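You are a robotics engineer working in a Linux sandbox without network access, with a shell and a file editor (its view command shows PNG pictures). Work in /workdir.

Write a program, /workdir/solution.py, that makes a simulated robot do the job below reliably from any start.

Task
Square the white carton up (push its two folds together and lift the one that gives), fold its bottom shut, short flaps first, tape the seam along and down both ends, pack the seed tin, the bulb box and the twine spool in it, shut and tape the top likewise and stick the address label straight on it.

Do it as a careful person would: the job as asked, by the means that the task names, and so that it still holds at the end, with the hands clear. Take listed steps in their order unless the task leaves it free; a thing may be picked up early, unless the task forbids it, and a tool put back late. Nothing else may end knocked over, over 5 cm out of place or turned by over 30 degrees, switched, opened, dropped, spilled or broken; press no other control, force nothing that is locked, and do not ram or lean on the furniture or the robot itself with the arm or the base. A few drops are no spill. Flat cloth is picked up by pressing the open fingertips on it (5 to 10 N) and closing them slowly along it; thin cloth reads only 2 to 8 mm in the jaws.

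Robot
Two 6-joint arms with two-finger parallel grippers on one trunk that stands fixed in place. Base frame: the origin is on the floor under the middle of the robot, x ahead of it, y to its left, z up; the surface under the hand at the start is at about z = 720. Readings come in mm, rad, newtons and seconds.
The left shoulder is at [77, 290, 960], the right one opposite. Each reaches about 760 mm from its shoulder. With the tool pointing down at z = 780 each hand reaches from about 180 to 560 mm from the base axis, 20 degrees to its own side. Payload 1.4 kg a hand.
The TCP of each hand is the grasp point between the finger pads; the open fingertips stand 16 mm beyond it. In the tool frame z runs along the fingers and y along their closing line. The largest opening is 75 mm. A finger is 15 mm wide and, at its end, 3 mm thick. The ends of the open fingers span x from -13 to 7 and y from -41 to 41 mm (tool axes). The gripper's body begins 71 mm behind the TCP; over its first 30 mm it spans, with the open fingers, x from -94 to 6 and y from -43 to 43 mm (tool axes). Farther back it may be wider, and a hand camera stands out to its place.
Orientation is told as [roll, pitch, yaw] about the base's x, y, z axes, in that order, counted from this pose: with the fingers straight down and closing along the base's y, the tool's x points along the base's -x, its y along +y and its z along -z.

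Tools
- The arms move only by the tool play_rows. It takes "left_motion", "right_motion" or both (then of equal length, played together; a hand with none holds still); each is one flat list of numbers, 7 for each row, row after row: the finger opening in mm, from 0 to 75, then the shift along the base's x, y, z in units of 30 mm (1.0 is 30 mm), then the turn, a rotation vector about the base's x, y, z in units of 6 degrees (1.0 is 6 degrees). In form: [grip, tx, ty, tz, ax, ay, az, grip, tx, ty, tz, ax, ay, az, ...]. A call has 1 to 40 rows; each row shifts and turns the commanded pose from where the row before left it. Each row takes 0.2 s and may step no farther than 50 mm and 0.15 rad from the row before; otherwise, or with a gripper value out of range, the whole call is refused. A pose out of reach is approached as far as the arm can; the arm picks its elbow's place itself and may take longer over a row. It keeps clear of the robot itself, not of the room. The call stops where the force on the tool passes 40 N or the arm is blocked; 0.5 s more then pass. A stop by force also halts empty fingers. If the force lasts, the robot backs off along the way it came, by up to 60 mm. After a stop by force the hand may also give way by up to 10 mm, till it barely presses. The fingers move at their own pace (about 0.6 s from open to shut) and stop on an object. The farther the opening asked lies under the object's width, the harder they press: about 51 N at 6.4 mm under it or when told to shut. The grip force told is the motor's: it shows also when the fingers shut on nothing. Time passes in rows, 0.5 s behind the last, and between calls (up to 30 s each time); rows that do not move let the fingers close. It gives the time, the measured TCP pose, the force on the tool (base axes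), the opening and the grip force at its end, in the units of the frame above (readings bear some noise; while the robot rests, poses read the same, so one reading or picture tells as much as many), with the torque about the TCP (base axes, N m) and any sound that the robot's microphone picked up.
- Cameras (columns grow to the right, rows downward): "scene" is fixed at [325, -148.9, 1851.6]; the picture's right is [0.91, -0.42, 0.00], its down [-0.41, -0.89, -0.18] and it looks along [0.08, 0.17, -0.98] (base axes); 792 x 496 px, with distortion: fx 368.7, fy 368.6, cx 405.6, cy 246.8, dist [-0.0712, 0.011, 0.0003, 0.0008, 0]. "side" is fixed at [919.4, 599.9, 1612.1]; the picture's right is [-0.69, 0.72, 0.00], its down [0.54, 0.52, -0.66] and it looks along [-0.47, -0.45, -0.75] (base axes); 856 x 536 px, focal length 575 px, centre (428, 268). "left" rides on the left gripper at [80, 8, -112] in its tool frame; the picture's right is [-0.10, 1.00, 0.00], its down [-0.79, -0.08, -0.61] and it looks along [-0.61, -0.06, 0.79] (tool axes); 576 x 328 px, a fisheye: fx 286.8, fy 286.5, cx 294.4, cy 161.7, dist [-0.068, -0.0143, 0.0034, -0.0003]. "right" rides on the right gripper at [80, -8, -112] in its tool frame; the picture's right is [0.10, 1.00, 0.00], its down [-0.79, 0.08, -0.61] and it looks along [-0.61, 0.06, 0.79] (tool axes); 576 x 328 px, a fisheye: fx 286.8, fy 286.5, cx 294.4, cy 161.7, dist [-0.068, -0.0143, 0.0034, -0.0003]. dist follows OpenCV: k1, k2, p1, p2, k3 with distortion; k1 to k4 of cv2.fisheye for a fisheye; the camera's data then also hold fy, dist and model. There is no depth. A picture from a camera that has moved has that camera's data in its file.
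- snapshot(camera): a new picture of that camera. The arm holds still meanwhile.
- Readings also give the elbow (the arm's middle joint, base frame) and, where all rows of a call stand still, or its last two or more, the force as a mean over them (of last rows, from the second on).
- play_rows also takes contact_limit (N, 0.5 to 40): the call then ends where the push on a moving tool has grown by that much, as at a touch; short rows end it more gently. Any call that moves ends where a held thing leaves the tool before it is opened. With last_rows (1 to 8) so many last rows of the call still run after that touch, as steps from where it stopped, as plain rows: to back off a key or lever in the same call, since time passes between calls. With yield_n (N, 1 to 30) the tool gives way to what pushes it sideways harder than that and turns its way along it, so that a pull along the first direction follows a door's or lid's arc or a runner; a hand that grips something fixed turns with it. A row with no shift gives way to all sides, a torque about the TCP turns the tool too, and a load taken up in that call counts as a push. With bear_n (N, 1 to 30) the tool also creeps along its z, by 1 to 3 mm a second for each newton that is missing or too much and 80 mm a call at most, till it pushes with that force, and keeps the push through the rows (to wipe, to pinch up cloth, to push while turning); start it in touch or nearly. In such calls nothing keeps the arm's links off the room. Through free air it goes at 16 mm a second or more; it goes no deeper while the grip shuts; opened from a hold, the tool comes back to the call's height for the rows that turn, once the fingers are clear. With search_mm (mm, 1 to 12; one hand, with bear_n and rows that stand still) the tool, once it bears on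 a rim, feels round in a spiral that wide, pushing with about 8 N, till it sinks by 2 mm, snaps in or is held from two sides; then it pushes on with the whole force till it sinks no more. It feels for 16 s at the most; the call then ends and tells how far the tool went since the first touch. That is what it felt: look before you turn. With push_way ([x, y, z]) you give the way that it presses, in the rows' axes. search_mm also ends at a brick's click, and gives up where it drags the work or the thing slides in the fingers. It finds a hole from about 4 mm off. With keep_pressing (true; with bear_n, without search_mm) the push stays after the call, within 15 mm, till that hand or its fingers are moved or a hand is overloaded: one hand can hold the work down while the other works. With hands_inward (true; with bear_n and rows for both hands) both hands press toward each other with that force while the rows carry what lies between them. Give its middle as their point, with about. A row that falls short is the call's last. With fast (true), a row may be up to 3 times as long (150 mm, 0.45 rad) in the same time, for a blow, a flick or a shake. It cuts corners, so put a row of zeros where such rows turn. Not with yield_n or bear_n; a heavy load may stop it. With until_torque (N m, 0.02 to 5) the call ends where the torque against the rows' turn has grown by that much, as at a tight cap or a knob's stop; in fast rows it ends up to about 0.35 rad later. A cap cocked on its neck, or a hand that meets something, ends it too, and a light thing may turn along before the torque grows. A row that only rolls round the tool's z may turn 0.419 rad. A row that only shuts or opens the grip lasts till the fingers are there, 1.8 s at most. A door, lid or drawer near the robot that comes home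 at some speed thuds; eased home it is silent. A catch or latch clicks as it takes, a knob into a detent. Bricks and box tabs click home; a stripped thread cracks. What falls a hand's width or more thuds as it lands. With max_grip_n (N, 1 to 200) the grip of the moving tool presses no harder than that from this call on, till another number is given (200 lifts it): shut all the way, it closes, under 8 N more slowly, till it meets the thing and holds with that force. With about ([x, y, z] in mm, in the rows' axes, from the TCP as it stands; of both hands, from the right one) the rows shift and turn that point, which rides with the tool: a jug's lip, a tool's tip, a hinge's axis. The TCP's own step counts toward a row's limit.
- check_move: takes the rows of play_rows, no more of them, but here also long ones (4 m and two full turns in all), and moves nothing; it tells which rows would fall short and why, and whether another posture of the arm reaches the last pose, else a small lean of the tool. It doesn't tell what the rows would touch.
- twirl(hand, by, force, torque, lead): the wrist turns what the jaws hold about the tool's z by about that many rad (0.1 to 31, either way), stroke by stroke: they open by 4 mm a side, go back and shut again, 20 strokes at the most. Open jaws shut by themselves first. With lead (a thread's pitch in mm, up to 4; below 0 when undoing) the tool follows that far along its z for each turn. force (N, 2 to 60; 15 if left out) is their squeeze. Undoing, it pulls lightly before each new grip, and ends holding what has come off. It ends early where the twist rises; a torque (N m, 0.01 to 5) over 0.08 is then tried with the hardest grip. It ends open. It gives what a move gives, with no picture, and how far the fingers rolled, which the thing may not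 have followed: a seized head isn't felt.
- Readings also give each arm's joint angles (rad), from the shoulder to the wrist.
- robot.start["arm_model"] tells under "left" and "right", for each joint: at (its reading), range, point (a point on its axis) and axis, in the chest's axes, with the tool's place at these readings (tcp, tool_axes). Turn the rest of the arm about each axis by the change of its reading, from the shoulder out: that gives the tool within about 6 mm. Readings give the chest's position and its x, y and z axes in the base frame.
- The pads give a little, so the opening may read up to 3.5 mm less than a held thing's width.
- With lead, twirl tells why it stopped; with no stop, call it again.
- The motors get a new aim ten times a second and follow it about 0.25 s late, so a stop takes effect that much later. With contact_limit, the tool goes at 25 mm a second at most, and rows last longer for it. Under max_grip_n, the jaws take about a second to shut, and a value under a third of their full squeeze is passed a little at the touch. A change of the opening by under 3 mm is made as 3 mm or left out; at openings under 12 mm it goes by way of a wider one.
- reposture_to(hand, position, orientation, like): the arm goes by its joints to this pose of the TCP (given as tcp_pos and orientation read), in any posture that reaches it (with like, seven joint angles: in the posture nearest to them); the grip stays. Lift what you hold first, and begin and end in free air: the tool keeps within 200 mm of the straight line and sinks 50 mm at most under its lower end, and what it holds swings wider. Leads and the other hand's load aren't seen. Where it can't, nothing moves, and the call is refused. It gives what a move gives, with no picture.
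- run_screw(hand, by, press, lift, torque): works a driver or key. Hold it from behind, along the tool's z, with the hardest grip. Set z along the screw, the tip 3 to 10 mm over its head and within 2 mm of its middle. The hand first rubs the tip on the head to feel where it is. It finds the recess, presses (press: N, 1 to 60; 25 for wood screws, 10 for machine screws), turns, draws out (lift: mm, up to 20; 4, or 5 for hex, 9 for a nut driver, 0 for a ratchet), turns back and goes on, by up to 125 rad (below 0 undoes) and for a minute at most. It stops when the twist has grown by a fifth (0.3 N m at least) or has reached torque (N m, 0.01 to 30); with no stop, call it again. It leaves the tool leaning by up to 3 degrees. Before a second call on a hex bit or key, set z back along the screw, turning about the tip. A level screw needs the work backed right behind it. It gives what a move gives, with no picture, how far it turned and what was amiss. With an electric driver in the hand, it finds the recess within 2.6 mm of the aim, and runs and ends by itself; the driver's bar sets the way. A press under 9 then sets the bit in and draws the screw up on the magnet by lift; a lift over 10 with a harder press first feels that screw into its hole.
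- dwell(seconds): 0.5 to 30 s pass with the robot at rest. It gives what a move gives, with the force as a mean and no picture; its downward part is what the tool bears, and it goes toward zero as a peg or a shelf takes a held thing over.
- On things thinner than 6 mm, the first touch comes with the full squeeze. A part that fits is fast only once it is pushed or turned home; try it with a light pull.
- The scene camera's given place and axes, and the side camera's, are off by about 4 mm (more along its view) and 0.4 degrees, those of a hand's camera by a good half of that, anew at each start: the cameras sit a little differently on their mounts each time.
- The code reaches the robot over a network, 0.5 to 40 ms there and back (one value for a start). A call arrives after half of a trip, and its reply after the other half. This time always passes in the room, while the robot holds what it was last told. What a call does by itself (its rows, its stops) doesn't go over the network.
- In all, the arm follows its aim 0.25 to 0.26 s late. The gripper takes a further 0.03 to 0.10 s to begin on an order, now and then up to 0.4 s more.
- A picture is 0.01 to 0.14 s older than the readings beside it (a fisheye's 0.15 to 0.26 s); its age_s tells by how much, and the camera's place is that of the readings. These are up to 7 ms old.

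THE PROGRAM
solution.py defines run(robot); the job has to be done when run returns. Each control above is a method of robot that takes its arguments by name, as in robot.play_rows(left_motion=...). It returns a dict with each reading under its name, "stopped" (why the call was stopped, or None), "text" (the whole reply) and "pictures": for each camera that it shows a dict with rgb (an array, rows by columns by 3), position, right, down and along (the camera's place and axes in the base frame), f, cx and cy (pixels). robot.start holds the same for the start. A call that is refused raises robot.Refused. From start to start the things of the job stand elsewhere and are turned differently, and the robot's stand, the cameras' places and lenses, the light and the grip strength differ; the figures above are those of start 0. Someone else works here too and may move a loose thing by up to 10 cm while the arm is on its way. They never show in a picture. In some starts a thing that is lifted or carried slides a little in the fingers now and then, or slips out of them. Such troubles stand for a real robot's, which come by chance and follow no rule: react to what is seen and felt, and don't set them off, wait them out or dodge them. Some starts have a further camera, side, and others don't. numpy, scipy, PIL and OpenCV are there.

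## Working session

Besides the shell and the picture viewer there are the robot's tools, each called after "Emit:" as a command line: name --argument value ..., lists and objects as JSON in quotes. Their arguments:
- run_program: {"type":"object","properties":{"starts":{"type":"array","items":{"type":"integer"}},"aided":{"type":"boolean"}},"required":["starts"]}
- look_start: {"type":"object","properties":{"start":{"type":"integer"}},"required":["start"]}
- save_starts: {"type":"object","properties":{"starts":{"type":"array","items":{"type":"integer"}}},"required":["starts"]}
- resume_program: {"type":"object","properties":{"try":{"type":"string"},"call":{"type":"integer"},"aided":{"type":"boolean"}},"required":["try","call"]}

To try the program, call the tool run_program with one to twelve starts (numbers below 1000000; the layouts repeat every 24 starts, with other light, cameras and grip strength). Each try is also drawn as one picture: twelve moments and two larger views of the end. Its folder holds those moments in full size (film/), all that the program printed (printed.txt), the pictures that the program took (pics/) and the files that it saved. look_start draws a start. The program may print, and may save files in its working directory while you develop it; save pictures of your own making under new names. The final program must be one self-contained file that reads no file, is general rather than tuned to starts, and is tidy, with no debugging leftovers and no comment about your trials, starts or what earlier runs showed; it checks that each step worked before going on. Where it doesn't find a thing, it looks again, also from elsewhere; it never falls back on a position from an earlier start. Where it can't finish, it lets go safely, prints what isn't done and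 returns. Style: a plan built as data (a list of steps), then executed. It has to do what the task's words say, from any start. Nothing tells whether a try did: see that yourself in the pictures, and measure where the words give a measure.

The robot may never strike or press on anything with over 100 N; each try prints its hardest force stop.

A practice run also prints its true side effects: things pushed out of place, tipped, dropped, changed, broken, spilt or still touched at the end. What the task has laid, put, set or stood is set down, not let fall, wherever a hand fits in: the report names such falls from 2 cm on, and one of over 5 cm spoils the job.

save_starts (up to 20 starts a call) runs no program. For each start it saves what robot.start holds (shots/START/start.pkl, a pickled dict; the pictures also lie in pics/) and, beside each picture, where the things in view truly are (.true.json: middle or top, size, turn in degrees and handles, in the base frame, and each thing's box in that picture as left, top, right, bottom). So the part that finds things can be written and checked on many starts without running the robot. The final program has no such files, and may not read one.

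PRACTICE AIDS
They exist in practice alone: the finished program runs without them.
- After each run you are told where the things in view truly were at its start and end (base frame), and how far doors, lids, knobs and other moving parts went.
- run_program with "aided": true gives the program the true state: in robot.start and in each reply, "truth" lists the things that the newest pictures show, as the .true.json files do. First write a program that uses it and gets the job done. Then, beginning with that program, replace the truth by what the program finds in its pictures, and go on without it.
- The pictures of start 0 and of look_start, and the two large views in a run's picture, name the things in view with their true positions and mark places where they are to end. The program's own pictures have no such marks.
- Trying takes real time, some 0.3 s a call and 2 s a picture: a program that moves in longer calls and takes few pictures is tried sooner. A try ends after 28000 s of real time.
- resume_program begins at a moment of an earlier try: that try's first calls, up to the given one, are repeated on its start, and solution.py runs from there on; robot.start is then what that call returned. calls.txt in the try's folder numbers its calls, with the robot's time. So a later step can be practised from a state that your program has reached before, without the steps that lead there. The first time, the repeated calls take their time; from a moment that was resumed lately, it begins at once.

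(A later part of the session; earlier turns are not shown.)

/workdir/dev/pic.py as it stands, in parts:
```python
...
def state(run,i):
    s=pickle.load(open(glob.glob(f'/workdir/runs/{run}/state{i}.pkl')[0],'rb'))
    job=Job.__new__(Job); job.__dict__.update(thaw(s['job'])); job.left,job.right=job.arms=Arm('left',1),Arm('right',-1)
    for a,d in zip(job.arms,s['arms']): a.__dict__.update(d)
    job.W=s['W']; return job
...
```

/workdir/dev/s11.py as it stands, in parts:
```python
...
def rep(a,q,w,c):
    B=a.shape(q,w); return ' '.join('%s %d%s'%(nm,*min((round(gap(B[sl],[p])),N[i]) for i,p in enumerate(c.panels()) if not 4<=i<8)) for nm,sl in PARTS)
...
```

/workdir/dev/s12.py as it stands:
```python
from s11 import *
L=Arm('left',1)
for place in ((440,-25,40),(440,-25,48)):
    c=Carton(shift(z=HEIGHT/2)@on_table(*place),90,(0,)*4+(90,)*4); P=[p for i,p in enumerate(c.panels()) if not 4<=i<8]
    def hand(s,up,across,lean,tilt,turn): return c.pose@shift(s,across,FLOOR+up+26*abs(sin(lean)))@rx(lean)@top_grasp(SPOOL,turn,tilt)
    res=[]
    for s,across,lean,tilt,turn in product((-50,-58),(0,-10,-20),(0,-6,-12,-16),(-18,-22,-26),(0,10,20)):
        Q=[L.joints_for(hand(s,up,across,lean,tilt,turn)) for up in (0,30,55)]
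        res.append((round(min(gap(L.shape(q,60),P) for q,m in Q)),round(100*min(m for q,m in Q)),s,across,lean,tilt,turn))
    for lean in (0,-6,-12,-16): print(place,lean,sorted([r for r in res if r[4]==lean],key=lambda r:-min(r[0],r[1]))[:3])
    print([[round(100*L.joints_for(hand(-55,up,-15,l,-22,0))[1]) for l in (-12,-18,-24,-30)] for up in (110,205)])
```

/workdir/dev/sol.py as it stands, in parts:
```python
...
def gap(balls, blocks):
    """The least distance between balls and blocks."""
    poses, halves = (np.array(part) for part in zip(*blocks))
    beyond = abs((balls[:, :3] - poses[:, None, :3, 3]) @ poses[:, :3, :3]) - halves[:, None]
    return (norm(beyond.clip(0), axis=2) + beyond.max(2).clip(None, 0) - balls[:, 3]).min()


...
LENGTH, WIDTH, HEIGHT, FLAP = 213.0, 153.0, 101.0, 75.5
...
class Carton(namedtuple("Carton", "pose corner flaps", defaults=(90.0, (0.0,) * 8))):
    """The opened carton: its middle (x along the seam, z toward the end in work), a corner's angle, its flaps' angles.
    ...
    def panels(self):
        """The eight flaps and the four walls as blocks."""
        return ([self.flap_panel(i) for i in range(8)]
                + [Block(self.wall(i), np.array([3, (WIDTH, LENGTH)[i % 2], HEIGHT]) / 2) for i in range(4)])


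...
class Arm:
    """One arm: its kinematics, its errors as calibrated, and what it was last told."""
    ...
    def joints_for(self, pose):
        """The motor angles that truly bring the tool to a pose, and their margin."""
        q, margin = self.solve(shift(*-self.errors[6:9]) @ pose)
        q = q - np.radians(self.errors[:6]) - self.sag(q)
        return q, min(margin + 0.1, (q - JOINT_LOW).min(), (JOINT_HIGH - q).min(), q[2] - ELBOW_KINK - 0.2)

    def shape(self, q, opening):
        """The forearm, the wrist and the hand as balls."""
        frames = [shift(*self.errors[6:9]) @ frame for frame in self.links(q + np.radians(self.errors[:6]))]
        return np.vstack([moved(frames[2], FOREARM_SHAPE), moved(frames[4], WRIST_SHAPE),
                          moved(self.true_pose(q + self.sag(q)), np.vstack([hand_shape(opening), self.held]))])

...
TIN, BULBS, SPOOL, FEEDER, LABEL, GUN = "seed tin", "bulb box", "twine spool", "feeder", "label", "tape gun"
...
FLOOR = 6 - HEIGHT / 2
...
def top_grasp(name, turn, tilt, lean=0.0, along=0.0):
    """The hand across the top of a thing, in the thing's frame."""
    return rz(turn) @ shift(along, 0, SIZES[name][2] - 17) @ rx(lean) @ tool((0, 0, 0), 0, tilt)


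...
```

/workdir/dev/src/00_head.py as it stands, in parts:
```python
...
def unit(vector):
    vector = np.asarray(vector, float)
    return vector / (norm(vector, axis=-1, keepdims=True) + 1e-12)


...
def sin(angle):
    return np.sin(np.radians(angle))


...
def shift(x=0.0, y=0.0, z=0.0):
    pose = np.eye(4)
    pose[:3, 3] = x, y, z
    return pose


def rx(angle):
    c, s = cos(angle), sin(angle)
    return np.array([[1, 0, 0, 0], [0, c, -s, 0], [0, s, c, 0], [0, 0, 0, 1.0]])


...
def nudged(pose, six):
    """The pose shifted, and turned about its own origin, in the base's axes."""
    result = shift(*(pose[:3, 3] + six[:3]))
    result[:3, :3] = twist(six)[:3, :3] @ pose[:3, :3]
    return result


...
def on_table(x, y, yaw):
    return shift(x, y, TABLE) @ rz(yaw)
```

Emit:
run_program --starts '[0,1,4,9,10,13,21,22]' --aided true

```text
start 0: the program ran to its end; ended at 1268 s after 528 calls; force stops 0; side effects: none; picture: runs/085_start0/film.png
truly, at the start (base frame, mm): white carton middle [476.0, 57.0, 722.0], turned -87.0 degrees; seed tin middle [485.0, -249.0, 734.0], turned 23.0 degrees; white carton inside top [432.0, 54.0, 798.0], turned -87.0 degrees; bulb box middle [499.0, -374.0, 740.0], turned 75.0 degrees; twine spool middle [468.0, 494.0, 740.0], turned 86.0 degrees; address label middle [682.0, -255.0, 795.0], turned -96.0 degrees; white carton back bottom flap middle [395.0, -98.0, 731.0], turned to 0.0 degrees (shut 90.0, open 0.0); white carton back wall middle [484.0, -93.0, 731.0], turned to 178.0 degrees (shut 90.0, open 0.0); white carton left bottom flap middle [390.0, 82.0, 728.0], turned to 0.0 degrees (shut 90.0, open 0.0); white carton front bottom flap middle [388.0, 52.0, 722.0], turned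 to 0.0 degrees (shut 90.0, open 0.0); white carton back top flap middle [572.0, -89.0, 731.0], turned to 0.0 degrees (shut 90.0, open 0.0); white carton left wall middle [475.0, 87.0, 728.0], turned to 2.0 degrees (shut 90.0, open 0.0); white carton left top flap middle [560.0, 91.0, 728.0], turned to 0.0 degrees (shut 90.0, open 0.0); white carton front top flap middle [565.0, 61.0, 722.0], turned to 0.0 degrees (shut 90.0, open 0.0); label feeder middle [708.0, -258.0, 757.0], turned -96.0 degrees; red tape gun middle [597.0, 334.0, 749.0], turned 7.0 degrees
truly, at the end (base frame, mm): white carton middle [451.0, -93.0, 772.0], turned -149.0 degrees; seed tin middle [430.0, 26.0, 741.0], turned -150.0 degrees; white carton inside top [411.0, -27.0, 728.0], turned -149.0 degrees; bulb box middle [472.0, -41.0, 747.0], turned 30.0 degrees; twine spool middle [466.0, 497.0, 740.0], turned 85.0 degrees; address label middle [682.0, -255.0, 795.0], turned -96.0 degrees; red tape gun middle [564.0, 553.0, 749.0], turned -45.0 degrees
truly, parts that move: white carton back bottom flap turns from 90 (shut) to 0 (open) degrees: 0 at the start, -4.5 to 90.3 on the way, 90.1 at the end; white carton back wall turns from 90 (shut) to 0 (open) degrees: 178 at the start, 45 to 178 on the way, 90.4 at the end; white carton left bottom flap turns from 90 (shut) to 0 (open) degrees: 0 at the start, -0.4 to 109.9 on the way, 89.8 at the end; white carton front bottom flap turns from 90 (shut) to 0 (open) degrees: 0 at the start, -3.8 to 90.3 on the way, 90.1 at the end; white carton back top flap turns from 90 (shut) to 0 (open) degrees: 0 at the start, -1 to 107.2 on the way, 57 at the end; white carton left wall turns from 90 (shut) to 0 (open) degrees: 2 at the start, 2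 to 135 on the way, 89.6 at the end; white carton left top flap turns from 90 (shut) to 0 (open) degrees: 0 at the start, -0.7 to 1.5 on the way, 0.1 at the end; white carton front top flap turns from 90 (shut) to 0 (open) degrees: 0 at the start, -54.4 to 7.9 on the way, -25.7 at the end
Trying to square the carton up: the carton did not open.
Trying to pack the twine spool: the hand is stuck in the carton.
Trying to pack the twine spool: the hand is stuck in the carton.
Trying to pack the twine spool: the hand is stuck in the carton.
EXC 18 the hand is stuck in the carton

start 1: the program ran to its end; ended at 1199 s after 497 calls; force stops 0; side effects: none; picture: runs/085_start1/film.png
truly, at the start (base frame, mm): seed tin middle [368.0, -335.0, 734.0], turned -170.0 degrees; white carton inside top [454.0, 100.0, 798.0], turned -101.0 degrees; bulb box middle [335.0, -456.0, 740.0], turned -159.0 degrees; twine spool middle [312.0, 447.0, 740.0], turned -155.0 degrees; address label middle [505.0, -320.0, 795.0], turned -90.0 degrees; white carton back bottom flap middle [383.0, -39.0, 731.0], turned to 0.0 degrees (shut 90.0, open 0.0); white carton back wall middle [470.0, -56.0, 731.0], turned to 178.0 degrees (shut 90.0, open 0.0); white carton front bottom flap middle [410.0, 108.0, 722.0], turned to 0.0 degrees (shut 90.0, open 0.0); white carton left bottom flap middle [420.0, 137.0, 728.0], turned to 0.0 degrees (shut 90.0, open 0.0); white carton left wall middle [503.0, 121.0, 728.0], turned to 2.0 degrees (shut 90.0, open 0.0); white carton back top flap middle [557.0, -73.0, 731.0], turned to 0.0 degrees (shut 90.0, open 0.0); label feeder middle [531.0, -320.0, 757.0], turned -90.0 degrees; red tape gun middle [464.0, 304.0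, 749.0], turned 10.0 degrees; white carton left top flap middle [587.0, 105.0, 728.0], turned to 0.0 degrees (shut 90.0, open 0.0); white carton front top flap middle [585.0, 75.0, 722.0], turned to 0.0 degrees (shut 90.0, open 0.0)
truly, at the end (base frame, mm): white carton middle [480.0, -83.0, 772.0], turned -145.0 degrees; seed tin middle [448.0, 34.0, 741.0], turned -146.0 degrees; white carton inside top [436.0, -20.0, 728.0], turned -145.0 degrees; bulb box middle [496.0, -27.0, 747.0], turned -146.0 degrees; twine spool middle [322.0, 451.0, 740.0], turned -156.0 degrees; address label middle [505.0, -320.0, 795.0], turned -90.0 degrees; red tape gun middle [532.0, 470.0, 749.0], turned -45.0 degrees
truly, parts that move: white carton back bottom flap turns from 90 (shut) to 0 (open) degrees: 0 at the start, -3.2 to 90.3 on the way, 90 at the end; white carton back wall turns from 90 (shut) to 0 (open) degrees: 178 at the start, 45 to 178 on the way, 90.3 at the end; white carton front bottom flap turns from 90 (shut) to 0 (open) degrees: 0 at the start, -3.1 to 90.3 on the way, 90 at the end; white carton left bottom flap turns from 90 (shut) to 0 (open) degrees: 0 at the start, -1.6 to 111.5 on the way, 89.7 at the end; white carton left wall turns from 90 (shut) to 0 (open) degrees: 2 at the start, 2 to 135 on the way, 89.7 at the end; white carton back top flap turns from 90 (shut) to 0 (open) degrees: 0 at the start, -1.6 to 115.3 on the way, 61.6 at the end; white carton left top flap turns from 90 (shut) to 0 (open) degrees: 0 at the start, -1.5 to 0.7 on the way, 0.1 at the end; white carton front top flap turns from 90 (shut) to 0 (open) degrees: 0 at the start, -48.8 to 7.4 on the way, -23.3 at the end
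Trying to pack the twine spool: the hand is stuck in the carton.
Trying to pack the twine spool: the hand is stuck in the carton.
Trying to pack the twine spool: the hand is stuck in the carton.
EXC 18 the hand is stuck in the carton

start 4: the program ran to its end; ended at 221 s after 136 calls; force stops 0; side effects: none; picture: runs/085_start4/film.png
truly, at the start (base frame, mm): seed tin middle [451.0, -280.0, 734.0], turned 61.0 degrees; white carton inside top [420.0, 101.0, 798.0], turned -79.0 degrees; bulb box middle [578.0, -450.0, 740.0], turned 148.0 degrees; twine spool middle [512.0, 491.0, 740.0], turned 147.0 degrees; address label middle [551.0, -254.0, 795.0], turned -90.0 degrees; white carton left bottom flap middle [375.0, 123.0, 728.0], turned to 0.0 degrees (shut 90.0, open 0.0); white carton front bottom flap middle [377.0, 93.0, 722.0], turned to 0.0 degrees (shut 90.0, open 0.0); white carton left wall middle [459.0, 139.0, 728.0], turned to 2.0 degrees (shut 90.0, open 0.0); white carton left top flap middle [542.0, 154.0, 728.0], turned to 0.0 degrees (shut 90.0, open 0.0); white carton front top flap middle [551.0, 125.0, 722.0], turned to 0.0 degrees (shut 90.0, open 0.0); white carton back bottom flap middle [404.0, -55.0, 731.0], turned to 0.0 degrees (shut 90.0, open 0.0); white carton back wall middle [492.0, -38.0, 731.0], turned to 178.0 degrees (shut 90.0, open 0.0); red tape gun middle [549.0, 337.0, 749.0], turned 4.0 degrees; white carton right bottom flap middle [414.0, -84.0, 724.0], turned to -0.0 degrees (shut 90.0, open 0.0); white carton right wall middle [497.0, -68.0, 724.0], turned to 2.0 degrees (shut 90.0, open 0.0); white carton back top flap middle [579.0, -22.0, 731.0], turned to 0.0 degrees (shut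 90.0, open 0.0)
truly, at the end (base frame, mm): seed tin middle [451.0, -280.0, 734.0], turned 61.0 degrees; white carton inside top [420.0, 101.0, 798.0], turned -79.0 degrees; bulb box middle [578.0, -450.0, 740.0], turned 148.0 degrees; twine spool middle [512.0, 491.0, 740.0], turned 147.0 degrees; address label middle [551.0, -254.0, 795.0], turned -90.0 degrees
truly, parts that move: white carton left bottom flap turns from 90 (shut) to 0 (open) degrees: 0 at the start, 0 to 0 on the way, 0 at the end; white carton front bottom flap turns from 90 (shut) to 0 (open) degrees: 0 at the start, 0 to 0 on the way, 0 at the end; white carton left wall turns from 90 (shut) to 0 (open) degrees: 2 at the start, 2 to 2 on the way, 2 at the end; white carton left top flap turns from 90 (shut) to 0 (open) degrees: 0 at the start, 0 to 0 on the way, 0 at the end; white carton front top flap turns from 90 (shut) to 0 (open) degrees: 0 at the start, 0 to 0 on the way, 0 at the end; white carton back bottom flap turns from 90 (shut) to 0 (open) degrees: 0 at the start, 0 to 0 on the way, 0 at the end; white carton back wall turns from 90 (shut) to 0 (open) degrees: 178 at the start, 178 to 178 on the way, 178 at the end; white carton right bottom flap turns from 90 (shut) to 0 (open) degrees: -0 at the start, -0 to -0 on the way, -0 at the end
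Trying to make room beside the seed tin: the seed tin could not be taken.
Trying to make room beside the seed tin: the seed tin could not be taken.
Trying to make room beside the seed tin: the seed tin could not be taken.
EXC 3 the seed tin could not be taken

start 9: the program ran to its end; ended at 1179 s after 469 calls; force stops 0; side effects: none; picture: runs/085_start9/film.png
truly, at the start (base frame, mm): white carton middle [463.0, 48.0, 722.0], turned -80.0 degrees; seed tin middle [467.0, -377.0, 734.0], turned -94.0 degrees; white carton inside top [419.0, 40.0, 798.0], turned -80.0 degrees; bulb box middle [556.0, -482.0, 740.0], turned -179.0 degrees; twine spool middle [499.0, 547.0, 740.0], turned 79.0 degrees; address label middle [635.0, -251.0, 795.0], turned -99.0 degrees; red tape gun middle [598.0, 292.0, 749.0], turned 7.0 degrees
truly, at the end (base frame, mm): white carton middle [536.0, -47.0, 772.0], turned -138.0 degrees; seed tin middle [503.0, 61.0, 741.0], turned -139.0 degrees; bulb box middle [553.0, 9.0, 747.0], turned -137.0 degrees; twine spool middle [470.0, -46.0, 747.0], turned 1.0 degrees; address label middle [635.0, -251.0, 795.0], turned -99.0 degrees; red tape gun middle [413.0, 474.0, 749.0], turned -75.0 degrees
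truly, parts that move: white carton left wall turns from 90 (shut) to 0 (open) degrees: 2 at the start, 2 to 135 on the way, 87.4 at the end; white carton left top flap turns from 90 (shut) to 0 (open) degrees: 0 at the start, -0.9 to 19 on the way, 6.9 at the end; white carton front top flap turns from 90 (shut) to 0 (open) degrees: 0 at the start, -4.5 to 4.3 on the way, -3.8 at the end; white carton left bottom flap turns from 90 (shut) to 0 (open) degrees: 0 at the start, 0 to 110.5 on the way, 89.7 at the end; white carton front bottom flap turns from 90 (shut) to 0 (open) degrees: 0 at the start, -3.6 to 90.3 on the way, 90 at the end; white carton back wall turns from 90 (shut) to 0 (open) degrees: 178 at the start, 45 to 178 on the way, 92.6 at the end; white carton back top flap turns from 90 (shut) to 0 (open) degrees: 0 at the start, -1.4 to 138.5 on the way, 77.1 at the end; white carton back bottom flap turns from 90 (shut) to 0 (open) degrees: 0 at the start, -4.1 to 90.3 on the way, 90 at the end
Trying to crease the short top flaps: stopped in row 9 (left hand): the arm was blocked; the commanded pose is now the measured one.
Trying to crease the short top flaps: stopped in row 9 (left hand): the arm was blocked; the commanded pose is now the measured one.
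Trying to crease the short top flaps: stopped in row 9 (left hand): the arm was blocked; the commanded pose is now the measured one.
EXC 19 stopped in row 9 (left hand): the arm was blocked; the commanded pose is now the measured one

start 10: the program ran to its end; ended at 930 s after 366 calls; force stops 0; side effects: none; picture: runs/085_start10/film.png
truly, at the start (base frame, mm): white carton middle [455.0, 11.0, 722.0], turned 9.0 degrees; seed tin middle [441.0, -344.0, 734.0], turned -172.0 degrees; white carton inside top [461.0, -33.0, 798.0], turned 9.0 degrees; bulb box middle [530.0, -476.0, 740.0], turned 168.0 degrees; twine spool middle [412.0, 457.0, 740.0], turned -125.0 degrees; address label middle [489.0, -203.0, 795.0], turned -99.0 degrees; white carton left top flap middle [412.0, 91.0, 728.0], turned to 0.0 degrees (shut 90.0, open 0.0); white carton front top flap middle [442.0, 99.0, 722.0], turned to 0.0 degrees (shut 90.0, open 0.0); white carton left wall middle [425.0, 7.0, 728.0], turned to 2.0 degrees (shut 90.0, open 0.0); label feeder middle [515.0, -207.0, 757.0], turned -99.0 degrees; white carton left bottom flap middle [438.0, -77.0, 728.0], turned to 0.0 degrees (shut 90.0, open 0.0); white carton front bottom flap middle [468.0, -77.0, 722.0], turned to 0.0 degrees (shut 90.0, open 0.0); white carton back top flap middle [590.0, 121.0, 731.0], turned to 0.0 degrees (shut 90.0, open 0.0); white carton back wall middle [603.0, 33.0, 731.0], turned to 178.0 degrees (shut 90.0, open 0.0); red tape gun middle [542.0, 273.0, 749.0], turned 18.0 degrees; white carton back bottom flap middle [616.0, -55.0, 731.0], turned to 0.0 degrees (shut 90.0, open 0.0)
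truly, at the end (base frame, mm): white carton middle [350.0, 126.0, 846.0], turned -73.0 degrees; seed tin middle [441.0, -344.0, 734.0], turned -172.0 degrees; white carton inside top [423.0, 149.0, 891.0], turned -73.0 degrees; bulb box middle [530.0, -476.0, 740.0], turned 168.0 degrees; twine spool middle [412.0, 457.0, 740.0], turned -125.0 degrees; address label middle [489.0, -203.0, 795.0], turned -99.0 degrees; white carton left wall middle [392.0, 251.0, 846.0], turned to 89.8 degrees (shut 90.0, open 0.0); white carton left bottom flap middle [403.0, 214.0, 893.0], turned to 89.8 degrees (shut 90.0, open 0.0); white carton left top flap middle [392.0, 251.0, 762.0], turned to 0.3 degrees (shut 90.0, open 0.0); white carton front bottom flap middle [386.0, 138.0, 897.0], turned to 90.1 degrees (shut 90.0, open 0.0); red tape gun middle [556.0, 514.0, 749.0], turned -44.0 degrees
truly, parts that move: white carton left top flap turns from 90 (shut) to 0 (open) degrees: 0 at the start, 0 to 0.4 on the way, 0.3 at the end; white carton front top flap turns from 90 (shut) to 0 (open) degrees: 0 at the start, -0.6 to 8.3 on the way, 0.4 at the end; white carton left wall turns from 90 (shut) to 0 (open) degrees: 2 at the start, 2 to 135 on the way, 89.8 at the end; white carton left bottom flap turns from 90 (shut) to 0 (open) degrees: 0 at the start, -1 to 114.9 on the way, 89.8 at the end; white carton front bottom flap turns from 90 (shut) to 0 (open) degrees: 0 at the start, -3.7 to 90.3 on the way, 90.1 at the end; white carton back top flap turns from 90 (shut) to 0 (open) degrees: 0 at the start, -0.8 to 3.3 on the way, -0.6 at the end; white carton back wall turns from 90 (shut) to 0 (open) degrees: 178 at the start, 45 to 178 on the way, 90.2 at the end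; white carton back bottom flap turns from 90 (shut) to 0 (open) degrees: 0 at the start, -4.2 to 90.3 on the way, 90.1 at the end
Trying to turn it over: the left hand cannot reach [420. 250. 835.].
Trying to turn it over: the left hand cannot reach [410. 242. 835.].
Trying to turn it over: the left hand cannot reach [414. 242. 835.].
EXC 15 the left hand cannot reach [414. 242. 835.]

start 13: the program ran to its end; ended at 1139 s after 465 calls; force stops 0; side effects: none; picture: runs/085_start13/film.png
truly, at the start (base frame, mm): white carton middle [403.0, 0.0, 722.0], turned -92.0 degrees; seed tin middle [359.0, -512.0, 734.0], turned -133.0 degrees; white carton inside top [358.0, 2.0, 798.0], turned -92.0 degrees; bulb box middle [345.0, -626.0, 740.0], turned 168.0 degrees; twine spool middle [380.0, 401.0, 740.0], turned 134.0 degrees; address label middle [553.0, -380.0, 795.0], turned -79.0 degrees; red tape gun middle [442.0, 209.0, 749.0], turned 9.0 degrees; white carton left wall middle [404.0, 31.0, 728.0], turned to 2.0 degrees (shut 90.0, open 0.0); white carton left bottom flap middle [319.0, 33.0, 728.0], turned to 0.0 degrees (shut 90.0, open 0.0)
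truly, at the end (base frame, mm): white carton middle [470.0, -70.0, 772.0], turned -145.0 degrees; bulb box middle [482.0, -16.0, 747.0], turned -147.0 degrees; twine spool middle [378.0, 399.0, 740.0], turned 138.0 degrees; address label middle [553.0, -380.0, 795.0], turned -79.0 degrees; red tape gun middle [455.0, 498.0, 749.0], turned -30.0 degrees
truly, parts that move: white carton left wall turns from 90 (shut) to 0 (open) degrees: 2 at the start, 2 to 135 on the way, 89.6 at the end; white carton left bottom flap turns from 90 (shut) to 0 (open) degrees: 0 at the start, -0.9 to 110.1 on the way, 89.7 at the end; white carton left top flap turns from 90 (shut) to 0 (open) degrees: 0 at the start, -0.8 to 1.5 on the way, 0.1 at the end; white carton front top flap turns from 90 (shut) to 0 (open) degrees: 0 at the start, -55.6 to 5.9 on the way, -25.9 at the end; white carton front bottom flap turns from 90 (shut) to 0 (open) degrees: 0 at the start, -2.9 to 90.3 on the way, 90 at the end; white carton back wall turns from 90 (shut) to 0 (open) degrees: 178 at the start, 45 to 178 on the way, 90.4 at the end; white carton back top flap turns from 90 (shut) to 0 (open) degrees: 0 at the start, -1.4 to 120.6 on the way, 62.5 at the end; white carton back bottom flap turns from 90 (shut) to 0 (open) degrees: 0 at the start, -4.2 to 90.3 on the way, 90 at the end
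Trying to pack the twine spool: the hand is stuck in the carton.
Trying to pack the twine spool: the hand is stuck in the carton.
Trying to pack the twine spool: the hand is stuck in the carton.
EXC 18 the hand is stuck in the carton

start 21: the program ran to its end; ended at 373 s after 184 calls; force stops 0; side effects: none; picture: runs/085_start21/film.png
truly, at the start (base frame, mm): white carton middle [451.0, 109.0, 722.0], turned -12.0 degrees; seed tin middle [434.0, -164.0, 734.0], turned 99.0 degrees; white carton inside top [442.0, 65.0, 798.0], turned -12.0 degrees; bulb box middle [419.0, -459.0, 740.0], turned -116.0 degrees; twine spool middle [430.0, 461.0, 740.0], turned -89.0 degrees; address label middle [577.0, -232.0, 795.0], turned -122.0 degrees; white carton left wall middle [421.0, 115.0, 728.0], turned to 2.0 degrees (shut 90.0, open 0.0); white carton left top flap middle [438.0, 198.0, 728.0], turned to 0.0 degrees (shut 90.0, open 0.0); white carton left bottom flap middle [404.0, 31.0, 728.0], turned to 0.0 degrees (shut 90.0, open 0.0); white carton front top flap middle [468.0, 196.0, 722.0], turned to 0.0 degrees (shut 90.0, open 0.0); white carton front bottom flap middle [433.0, 22.0, 722.0], turned to 0.0 degrees (shut 90.0, open 0.0); red tape gun middle [514.0, 304.0, 749.0], turned 10.0 degrees; white carton back wall middle [598.0, 79.0, 731.0], turned to 178.0 degrees (shut 90.0, open 0.0); white carton back top flap middle [615.0, 166.0, 731.0], turned to 0.0 degrees (shut 90.0, open 0.0); white carton back bottom flap middle [580.0, -8.0, 731.0], turned to 0.0 degrees (shut 90.0, open 0.0); white carton right bottom flap middle [610.0, -11.0, 724.0], turned to -0.0 degrees (shut 90.0, open 0.0)
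truly, at the end (base frame, mm): white carton middle [531.0, 139.0, 722.0], turned -96.0 degrees; seed tin middle [396.0, -316.0, 734.0], turned -90.0 degrees; white carton inside top [486.0, 143.0, 799.0], turned -96.0 degrees; bulb box middle [419.0, -459.0, 740.0], turned -116.0 degrees; twine spool middle [430.0, 461.0, 740.0], turned -89.0 degrees; address label middle [577.0, -232.0, 795.0], turned -122.0 degrees
truly, parts that move: white carton left wall turns from 90 (shut) to 0 (open) degrees: 2 at the start, 2 to 2 on the way, 2 at the end; white carton left top flap turns from 90 (shut) to 0 (open) degrees: 0 at the start, 0 to 0.4 on the way, 0.3 at the end; white carton left bottom flap turns from 90 (shut) to 0 (open) degrees: 0 at the start, 0 to 0.2 on the way, 0.2 at the end; white carton front top flap turns from 90 (shut) to 0 (open) degrees: 0 at the start, 0 to 0 on the way, 0 at the end; white carton front bottom flap turns from 90 (shut) to 0 (open) degrees: 0 at the start, 0 to 0 on the way, -0 at the end; white carton back wall turns from 90 (shut) to 0 (open) degrees: 178 at the start, 178 to 178 on the way, 178 at the end; white carton back top flap turns from 90 (shut) to 0 (open) degrees: 0 at the start, 0 to 0 on the way, 0 at the end; white carton back bottom flap turns from 90 (shut) to 0 (open) degrees: 0 at the start, 0 to 0.5 on the way, 0.4 at the end
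Trying to square the carton up: the carton did not open.
Trying to square the carton up: the carton did not open.
Trying to square the carton up: the carton did not open.
EXC 7 the carton did not open

start 22: the program ran to its end; ended at 1474 s after 622 calls; force stops 1, the hardest at 40 N; side effects: none; picture: runs/085_start22/film.png
truly, at the start (base frame, mm): white carton middle [510.0, 6.0, 722.0], turned -120.0 degrees; seed tin middle [417.0, -321.0, 734.0], turned -76.0 degrees; white carton inside top [472.0, 28.0, 798.0], turned -120.0 degrees; bulb box middle [399.0, -470.0, 740.0], turned -121.0 degrees; twine spool middle [445.0, 415.0, 740.0], turned 30.0 degrees; address label middle [599.0, -338.0, 795.0], turned -64.0 degrees; white carton right bottom flap middle [347.0, -108.0, 724.0], turned to -0.0 degrees (shut 90.0, open 0.0); white carton right wall middle [421.0, -150.0, 724.0], turned to 2.0 degrees (shut 90.0, open 0.0); white carton back bottom flap middle [359.0, -80.0, 731.0], turned to 0.0 degrees (shut 90.0, open 0.0); white carton back wall middle [436.0, -124.0, 731.0], turned to 178.0 degrees (shut 90.0, open 0.0); white carton right top flap middle [495.0, -192.0, 724.0], turned to -0.0 degrees (shut 90.0, open 0.0); white carton back top flap middle [513.0, -168.0, 731.0], turned to 0.0 degrees (shut 90.0, open 0.0); white carton front bottom flap middle [433.0, 50.0, 722.0], turned to 0.0 degrees (shut 90.0, open 0.0); label feeder middle [622.0, -327.0, 757.0], turned -64.0 degrees; red tape gun middle [593.0, 272.0, 749.0], turned -9.0 degrees; white carton left bottom flap middle [452.0, 75.0, 728.0], turned to 0.0 degrees (shut 90.0, open 0.0)
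truly, at the end (base frame, mm): white carton middle [544.0, -40.0, 772.0], turned -135.0 degrees; address label middle [506.0, -5.0, 825.0], turned -46.0 degrees
truly, parts that move: white carton right bottom flap turns from 90 (shut) to 0 (open) degrees: -0 at the start, -2.6 to 115.1 on the way, 89.7 at the end; white carton right wall turns from 90 (shut) to 0 (open) degrees: 2 at the start, 2 to 132.6 on the way, 89.6 at the end; white carton back bottom flap turns from 90 (shut) to 0 (open) degrees: 0 at the start, -0.4 to 90.3 on the way, 90 at the end; white carton back wall turns from 90 (shut) to 0 (open) degrees: 178 at the start, 47.4 to 178 on the way, 90.4 at the end; white carton right top flap turns from 90 (shut) to 0 (open) degrees: -0 at the start, -2.6 to 115.9 on the way, 89.9 at the end; white carton back top flap turns from 90 (shut) to 0 (open) degrees: 0 at the start, -12.7 to 90.3 on the way, 90.2 at the end; white carton front bottom flap turns from 90 (shut) to 0 (open) degrees: 0 at the start, -3.1 to 90.3 on the way, 90 at the end; white carton left bottom flap turns from 90 (shut) to 0 (open) degrees: 0 at the start, -0.8 to 105.5 on the way, 89.7 at the end
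Trying to square the carton up: stopped in row 10 (left hand): the force on the tool passed its limit at 40 N (the readings are from after the stop); the commanded pose is now the measured one.
```

```bash
cd /workdir; for s in 0 9; do dev/lg 085_start$s 16 19 | head -32; done; grep -h "lower_into" runs/085_start{0,9,22}/trace.txt | dev/sq | awk '$4!=8' | cut -d' ' -f1,4- | head -70
```

```text
[348] == 16
[349] [472 3] 88.3 c 91 [2 0 -1 1] [63] | [470 4 728] y-92.0
[357] [442 -27] 40.0 c 91 [2 -2 -1 3] [62] | [439 -24 728] y-140.0
[358] False bulb box [504 -366 740] y75.0 seed tin [400 -320 734] y-90.0 twine spool [472 502 740] y86.0
[359] see [401 -319] 89 | seed tin [400 -320 734] y-90.0
[383] [444 -28] 40.4 c 90 [3 -4 -3 4] [65] | [438 -24 728] y-140.0
[383] True bulb box [504 -366 740] y75.0 seed tin [448 29 741] y-140.0 twine spool [472 502 740] y86.0
[384] == 17
[386] False bulb box [504 -366 740] y75.0 seed tin [448 29 741] y-140.0 twine spool [472 502 740] y86.0
[387] see [506 -364] 74 | bulb box [504 -366 740] y75.0
[405] [445 -30] 41.0 c 90 [3 -3 -3 3] [66] | [441 -28 728] y-139.0
[405] True bulb box [503 -31 747] y40.0 seed tin [450 27 741] y-140.0 twine spool [472 502 740] y86.0
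[406] == 18
[408] False bulb box [503 -31 747] y40.0 seed tin [450 27 741] y-140.0 twine spool [472 502 740] y86.0
[409] see [472 501] -26 | twine spool [472 502 740] y86.0
[430] TROUBLE the hand is stuck in the carton ['pack:1815', 'lower_into:1801']
[440] [425 -22] 51.1 c 90 [2 25 -2 -25] [65] | [423 -21 728] y-129.0
[448] [440 -27] 39.6 c 91 [3 25 -1 -25] [66] | [438 -26 728] y-141.0
[449] False bulb box [499 -31 747] y38.0 seed tin [448 29 741] y-141.0 twine spool [478 501 740] y83.0
[450] see [478 500] 4 | twine spool [478 501 740] y83.0
[476] TROUBLE the hand is stuck in the carton ['pack:1815', 'lower_into:1801']
[486] [415 -16] 41.7 c 91 [2 42 -1 -25] [64] | [413 -15 728] y-139.0
[494] [438 -28] 39.6 c 91 [3 42 -1 -25] [65] | [436 -26 728] y-141.0
[495] False bulb box [498 -31 747] y38.0 seed tin [446 28 741] y-141.0 twine spool [475 505 740] y84.0
[496] see [475 503] 54 | twine spool [475 505 740] y84.0
[517] TROUBLE the hand is stuck in the carton ['pack:1815', 'lower_into:1801']
[526] EXC Failed(Failed('the hand is stuck in the carton')) ['attempt:1902']
[305] == 16
[306] [477 0] 88.0 c 90 [0 1 0 0] [70] | [477 0 728] y-92.0
[314] [443 -22] 40.0 c 90 [0 1 0 -1] [70] | [443 -24 728] y-140.0
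[315] False bulb box [549 -481 740] y-179.0 seed tin [460 -376 734] y-94.0 twine spool [493 548 740] y79.0
[316] see [462 -376] 83 | seed tin [460 -376 734] y-94.0
[338] [442 -21] 39.6 c 90 [0 1 -2 0] [69] | [441 -23 728] y-141.0
[338] True bulb box [549 -481 740] y-179.0 seed tin [448 33 741] y-140.0 twine spool [493 548 740] y79.0
[339] == 17
[341] False bulb box [549 -481 740] y-179.0 seed tin [448 33 741] y-140.0 twine spool [493 548 740] y79.0
[342] see [551 -481] 1 | bulb box [549 -481 740] y-179.0
[365] [437 -28] 40.0 c 90 [-5 1 3 -1] [67] | [442 -24 728] y-140.0
[365] True bulb box [502 -33 747] y-143.0 seed tin [448 32 741] y-140.0 twine spool [493 548 740] y79.0
[366] == 18
[368] False bulb box [502 -33 747] y-143.0 seed tin [448 32 741] y-140.0 twine spool [493 548 740] y79.0
[369] see [491 547] -2 | twine spool [493 548 740] y79.0
[406] [411 2] 49.9 c 90 [2 77 -4 -5] [70] | [409 -1 728] y-130.0
[406] True bulb box [471 0 747] y-131.0 seed tin [411 54 741] y-132.0 twine spool [400 -64 747] y13.0
[407] == 19
374 7 r [446 -25 956] lag[2 0 -2] a1 w56
378 9 r [428 10 753] lag[4 2 6] a1 w56
379 14 r [426 10 743] lag[6 2 1] a1 w56
380 15 r [426 9 737] lag[6 3 7] a1 w69
381 16 r [448 -29 954] lag[-1 3 0] a1 w69
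382 17 r [233 -531 996] lag[1 3 -1] a1 w69
398 7 r [449 -24 965] lag[-1 -1 0] a1 w54
400 9 r [479 -44 770] lag[1 2 0] a0 w54
401 14 r [477 -46 758] lag[2 3 -3] a0 w54
402 15 r [479 -45 756] lag[1 2 0] a0 w67
403 16 r [446 -25 966] lag[2 0 -1] a1 w67
404 17 r [233 -529 995] lag[1 1 0] a0 w67
425 7 l [421 -52 958] lag[4 -3 3] a1 w48
429 9 l [458 -108 847] lag[-51 39 -80] a18 w48
430 11 l [424 -58 959] lag[1 3 1] a0 w47
467 7 l [414 -51 964] lag[4 0 -3] a1 w51
475 9 l [427 -83 836] lag[-27 20 -69] a11 w51
476 11 l [417 -53 958] lag[1 2 3] a0 w51
507 7 l [415 -50 963] lag[2 -1 -2] a0 w51
516 9 l [415 -71 801] lag[-17 6 -34] a5 w51
517 11 l [414 -52 957] lag[3 1 4] a1 w51
329 7 r [449 -19 955] lag[-3 -1 -1] a1 w56
333 9 r [429 15 760] lag[2 3 -2] a1 w56
334 14 r [428 15 745] lag[3 3 -1] a1 w56
335 15 r [429 15 745] lag[3 2 0] a1 w69
336 16 r [448 -25 954] lag[-1 5 -1] a1 w69
337 17 r [208 -529 993] lag[-1 3 -1] a0 w69
358 7 r [448 -19 966] lag[-2 0 -1] a0 w54
360 9 r [480 -42 770] lag[-3 5 0] a1 w54
361 14 r [477 -43 758] lag[0 6 -2] a1 w54
362 15 r [479 -42 755] lag[-2 5 1] a1 w67
363 16 r [447 -18 966] lag[-1 0 -1] a1 w67
364 17 r [209 -528 994] lag[-2 2 -2] a0 w67
395 7 l [412 -53 961] lag[4 2 0] a1 w51
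401 9 l [416 -75 775] lag[-18 10 -9] a5 w51
402 14 l [412 -71 764] lag[-14 7 -12] a4 w51
403 15 l [412 -71 762] lag[-14 7 -9] a4 w63
404 16 l [420 -53 963] lag[-3 1 -2] a1 w64
405 17 l [204 543 999] lag[-1 4 1] a1 w64
334 7 r [450 -18 956] lag[1 -3 -3] a1 w56
342 9 r [433 15 757] lag[3 1 1] a0 w56
343 14 r [433 15 745] lag[3 1 0] a0 w56
344 15 r [433 17 745] lag[3 0 -1] a1 w69
345 16 r [453 -25 952] lag[-3 4 2] a1 w69
346 17 r [214 -539 999] lag[2 -2 -4] a1 w69
362 7 r [451 -18 970] lag[0 -4 -4] a2 w54
368 9 r [481 -47 768] lag[2 6 1] a1 w54
369 14 r [481 -47 757] lag[2 6 -1] a1 w54
370 15 r [481 -46 756] lag[1 6 0] a1 w67
371 16 r [451 -23 967] lag[0 1 -2] a1 w67
372 17 r [215 -541 998] lag[2 0 -2] a0 w67
388 7 l [431 -57 961] lag[-2 2 1] a1 w51
396 9 l [417 -65 770] lag[-5 -3 -3] a1 w51
397 14 l [416 -65 754] lag[-5 -4 -2] a1 w51
398 15 l [417 -65 755] lag[-6 -3 -2] a1 w64
399 16 l [430 -56 966] lag[-1 1 -5] a1 w64
400 17 l [212 544 1003] lag[0 5 -1] a1 w64
```

```bash
cd /workdir/dev && export OMP_NUM_THREADS=1 && python3 s12.py | cut -c1-220; cat > c4.py <<'E'
from s11 import *
for run in ('085_start0','085_start9','085_start22'):
    j=state(run,18); arm=j.left; grasp=top_grasp(SPOOL,15,-22); along,across,lean=-54,-7,-8
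    def hand(up, share=1.0, swing=0.0):
        place = shift(along * (0.6 + 0.4 * share), across * share, FLOOR + up + 28 * abs(sin(lean)))
        pose = j.carton.pose @ place @ rx(lean * share) @ grasp
        return nudged(pose, np.r_[0, 0, 0, swing * unit(np.cross(pose[:3, 3] - arm.base, Z))])
    for h in (hand(205,0,20),hand(110,.5,7),hand(82,.75,3.5),hand(55),hand(25),hand(0)):
        q,m=arm.joints_for(h); print(run,round(100*m),rep(arm,q,51,j.carton))
E
python3 c4.py
```

```text
(440, -25, 40) 0 [(3, 39, -50, -10, 0, -18, 20), (3, 42, -50, -10, 0, -22, 20), (3, 40, -58, -10, 0, -22, 20)]
(440, -25, 40) -6 [(6, 57, -50, -10, -6, -18, 10), (5, 40, -50, -20, -6, -18, 20), (5, 57, -58, -10, -6, -22, 10)]
(440, -25, 40) -12 [(6, 63, -50, -10, -12, -18, 0), (6, 59, -50, -20, -12, -18, 10), (5, 61, -58, -10, -12, -22, 0)]
(440, -25, 40) -16 [(7, 71, -58, -20, -16, -22, 0), (5, 69, -50, -20, -16, -22, 0), (4, 73, -50, -20, -16, -18, 0)]
[[41, 62, 80, 80], [-7, 25, 47, 66]]
(440, -25, 48) 0 [(3, 26, -50, -10, 0, -22, 20), (3, 24, -58, -10, 0, -22, 20), (2, 24, -50, -10, 0, -18, 20)]
(440, -25, 48) -6 [(6, 43, -50, -10, -6, -18, 10), (5, 24, -50, -20, -6, -18, 20), (4, 46, -50, -10, -6, -22, 10)]
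(440, -25, 48) -12 [(6, 62, -50, -10, -12, -18, 0), (6, 62, -50, -20, -12, -18, 0), (6, 43, -50, -20, -12, -18, 10)]
(440, -25, 48) -16 [(8, 65, -50, -20, -16, -22, 0), (8, 63, -58, -20, -16, -22, 0), (4, 62, -50, -20, -16, -18, 0)]
[[53, 64, 64, 64], [14, 38, 59, 64]]
085_start0 44 j5 171L j6 123L cam 170L body 81L fing 75L
085_start0 41 j5 87L j6 42L cam 89L body 3L fing 5L
085_start0 40 j5 62L j6 23L cam 67L body -2L fing 3L
085_start0 39 j5 39L j6 13L cam 52L body -1L fing 3L
085_start0 39 j5 15L j6 5L cam 35N body -3L fing 1L
085_start0 39 j5 2L j6 -2L cam 16N body -42 fing 12
085_start9 50 j5 172L j6 123L cam 170L body 81L fing 72L
085_start9 53 j5 86L j6 40L cam 87L body -1L fing 0L
085_start9 52 j5 61L j6 19L cam 64L body -6L fing -1L
085_start9 50 j5 37L j6 9L cam 48L body -4L fing 0L
085_start9 50 j5 12L j6 0L cam 32N body -4L fing 1L
085_start9 50 j5 -3L j6 -7L cam 10N body -42 fing 12
085_start22 48 j5 172L j6 123L cam 170L body 81L fing 76L
085_start22 54 j5 88L j6 43L cam 90L body 5L fing 7L
085_start22 52 j5 63L j6 24L cam 68L body 0L fing 4L
085_start22 51 j5 40L j6 15L cam 53L body 0L fing 4L
085_start22 51 j5 16L j6 7L cam 35N body -2L fing 2L
085_start22 51 j5 3L j6 -1L cam 15N body -42 fing 12
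```

```bash
cd /workdir/dev && export OMP_NUM_THREADS=1 && cat > c4.py <<'E'
from s11 import *
def show(arm,place,name,tilt,g,along,across,lean):
    c=Carton(shift(z=HEIGHT/2+2)@on_table(*place),90,(0,)*4+(90,)*4); grasp=top_grasp(name,0,tilt,0,g); P=c.panels()
    def hand(up, share=1.0, swing=0.0):
        place = shift(along * (0.6 + 0.4 * share), across * share, FLOOR + up + 28 * abs(sin(lean)))
        pose = c.pose @ place @ rx(lean * share) @ grasp
        return nudged(pose, np.r_[0, 0, 0, swing * unit(np.cross(pose[:3, 3] - arm.base, Z))])
    out=[]
    for h in (hand(205,0,20),hand(110,.5,7),hand(82,.75,3.5),hand(55),hand(25),hand(0)):
        q,m=arm.joints_for(h); B=arm.shape(q,54); out.append(f'm{round(100*m)} '+','.join(str(round(gap(B,[P[i],P[8+i]]))) for i in range(4)))
    print(name[:4],place,tilt,along,across,lean,' | '.join(out))
L,R=Arm('left',1),Arm('right',-1)
for place in ((440,-25,40),(455,-40,36),(430,10,48)):
  for tilt,along in ((-22,-54),(-18,-48),(-14,-44)): show(L,place,SPOOL,tilt,0,along,-21,-11)
  show(R,place,TIN,8,-26,44,41,16); show(R,place,BULBS,8,-26,44,-41,-16)
E
python3 c4.py
```

```text
twin (440, -25, 40) -22 -54 -21 -11 m28 99,74,91,84 | m39 30,26,58,30 | m46 25,25,52,21 | m51 30,29,47,17 | m58 25,29,32,16 | m60 5,27,13,-7
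twin (440, -25, 40) -18 -48 -21 -11 m32 106,74,94,84 | m42 32,25,62,34 | m48 27,25,58,22 | m54 29,28,53,18 | m62 29,28,28,18 | m64 15,27,7,1
twin (440, -25, 40) -14 -44 -21 -11 m35 111,74,95,84 | m45 37,26,65,34 | m51 31,24,61,23 | m56 31,28,52,19 | m65 31,28,23,19 | m68 27,27,0,9
seed (440, -25, 40) 8 44 41 16 m68 113,70,119,70 | m58 56,24,56,39 | m54 25,13,33,37 | m47 5,7,15,37 | m53 5,7,4,37 | m56 5,7,4,31
bulb (440, -25, 40) 8 44 -41 -16 m63 120,79,126,80 | m57 63,43,67,27 | m55 34,36,44,17 | m50 5,37,25,11 | m56 5,34,4,11 | m59 5,32,4,11
twin (455, -40, 36) -22 -54 -21 -11 m-3 102,74,91,84 | m10 30,26,58,30 | m16 25,25,52,21 | m18 30,29,47,17 | m24 23,29,32,15 | m27 1,27,13,-8
twin (455, -40, 36) -18 -48 -21 -11 m10 108,74,94,84 | m19 33,25,63,34 | m24 27,25,58,22 | m25 29,28,53,18 | m31 29,28,28,18 | m34 11,27,7,1
twin (455, -40, 36) -14 -44 -21 -11 m19 113,74,96,84 | m27 38,26,66,34 | m31 31,24,61,23 | m32 31,28,52,19 | m38 31,28,23,19 | m41 23,27,0,9
seed (455, -40, 36) 8 44 41 16 m67 113,70,119,70 | m58 56,24,56,39 | m53 25,13,33,37 | m44 5,7,15,37 | m50 5,7,4,37 | m52 5,7,4,31
bulb (455, -40, 36) 8 44 -41 -16 m62 120,79,126,80 | m55 63,43,67,27 | m52 34,36,44,17 | m44 5,37,25,11 | m51 5,34,4,11 | m54 5,32,4,11
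twin (430, 10, 48) -22 -54 -21 -11 m46 95,74,91,84 | m58 29,25,58,29 | m65 25,25,52,21 | m69 30,29,47,17 | m69 25,29,32,17 | m69 13,27,13,-7
twin (430, 10, 48) -18 -48 -21 -11 m48 102,74,93,84 | m59 31,25,62,33 | m66 26,25,58,22 | m67 29,28,53,18 | m67 29,28,28,18 | m67 22,27,7,2
twin (430, 10, 48) -14 -44 -21 -11 m49 108,74,95,84 | m61 36,26,65,34 | m67 30,24,61,23 | m65 31,28,52,19 | m65 31,28,23,19 | m65 31,27,0,10
seed (430, 10, 48) 8 44 41 16 m65 113,69,119,71 | m52 56,24,56,40 | m44 25,12,33,37 | m26 5,7,15,37 | m34 5,7,4,37 | m37 5,7,4,31
bulb (430, 10, 48) 8 44 -41 -16 m60 119,79,126,80 | m53 63,43,67,27 | m49 33,35,44,17 | m37 5,37,25,11 | m44 5,34,4,11 | m47 5,32,4,11
```

```bash
cd /workdir && dev/lg 085_start4 2 4 | head -12; dev/lg 085_start10 13 16; for s in 21 0 22; do dev/lg 085_start$s 6 8; done
```

```text
[63] == 2
[64] see [582 -451] -31 | bulb box [578 -453 740] y148.0
[65] == 3
[66] see [455 -282] 62 | seed tin [452 -282 734] y61.0
[86] TROUBLE the seed tin could not be taken ['make_room:1323', 'shift_thing:1307', 'pick:1292']
[109] TROUBLE the seed tin could not be taken ['make_room:1323', 'shift_thing:1307', 'pick:1292']
[132] TROUBLE the seed tin could not be taken ['make_room:1323', 'shift_thing:1307', 'pick:1292']
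[134] EXC Failed(Failed('the seed tin could not be taken')) ['attempt:1902']
[244] == 13
[245] see [566 519] -44 | red tape gun [569 517 749] y-44.0
[259] [492 122] 62.0 c 90 [81 48 77 50] [57] | fb=46 [495 122 891] y-118.0 lb=87
[263] [492 123] 61.4 c 90 [90 90 90 90] [37] | [495 123 891] y-118.0
[266] rise 7.0
[276] touch -0.9
[277] [492 122] 60.6 c 90 [90 90 90 90] [35] | [494 122 891] y-118.0
[283] rise 5.9
[299] [491 122] 62.1 c 90 [90 90 90 90] [30] | [493 122 891] y-117.0
[299] taped 1.0
[303] taped 1.0
[303] taped 1.0
[305] == 14
[312] [447 131] 104.0 c 89 [90 90 90 90] [28] | [450 132 891] y-76.0
[313] == 15
[317] TROUBLE the left hand cannot reach [420 250 835] ['turn_over:1770', 'move:570', 'stages:596', '<genexpr>:596', 'follow:504', 'leg:484']
[327] [433 154] 103.6 c 89 [90 90 90 90] [28] | [436 156 891] y-76.0
[334] [448 124] 109.5 c 89 [90 90 90 90] [28] | [451 126 891] y-70.0
[336] TROUBLE the left hand cannot reach [410 242 835] ['turn_over:1770', 'move:570', 'stages:596', '<genexpr>:596', 'follow:504', 'leg:484']
[346] [431 150] 108.0 c 89 [90 90 90 90] [29] | [435 151 891] y-72.0
[353] [451 124] 108.6 c 89 [90 90 90 90] [28] | [453 125 891] y-71.0
[355] TROUBLE the left hand cannot reach [414 242 835] ['turn_over:1770', 'move:570', 'stages:596', '<genexpr>:596', 'follow:504', 'leg:484']
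[364] EXC Failed(Failed('the left hand cannot reach [414 242 835]')) ['attempt:1902']
[96] == 6
[116] == 7
[117] flat
[119] touch -0.7
[138] flat
[138] TROUBLE the carton did not open ['square_up:1466']
[141] flat
[143] touch -0.8
[158] flat
[158] TROUBLE the carton did not open ['square_up:1466']
[161] flat
[163] touch -0.6
[180] flat
[180] TROUBLE the carton did not open ['square_up:1466']
[182] EXC Failed(Failed('the carton did not open')) ['attempt:1902']
[105] == 6
[113] == 7
[114] flat
[116] touch 0.8
[136] flat
[136] TROUBLE the carton did not open ['square_up:1466']
[139] flat
[141] touch -0.1
[158] [537 96] 87.3 c 82 [1 1 2 0] [57] | [494 120 799] y-93.0
[159] == 8
[87] == 6
[95] == 7
[96] flat
[98] touch 0.5
[114] STOP stopped in row 10 (left hand): the force on the tool passed its limit at 40 N (the readings are from after the stop)
[116] TROUBLE stopped in row 10 (left hand): the force on the tool passed its limit at 40 N (the reading ['square_up:1458', 'move:584']
[124] [551 143] 81.8 c 76 [0 0 -2 0] [50] | [504 142 798] y-98.0
[125] == 8
```

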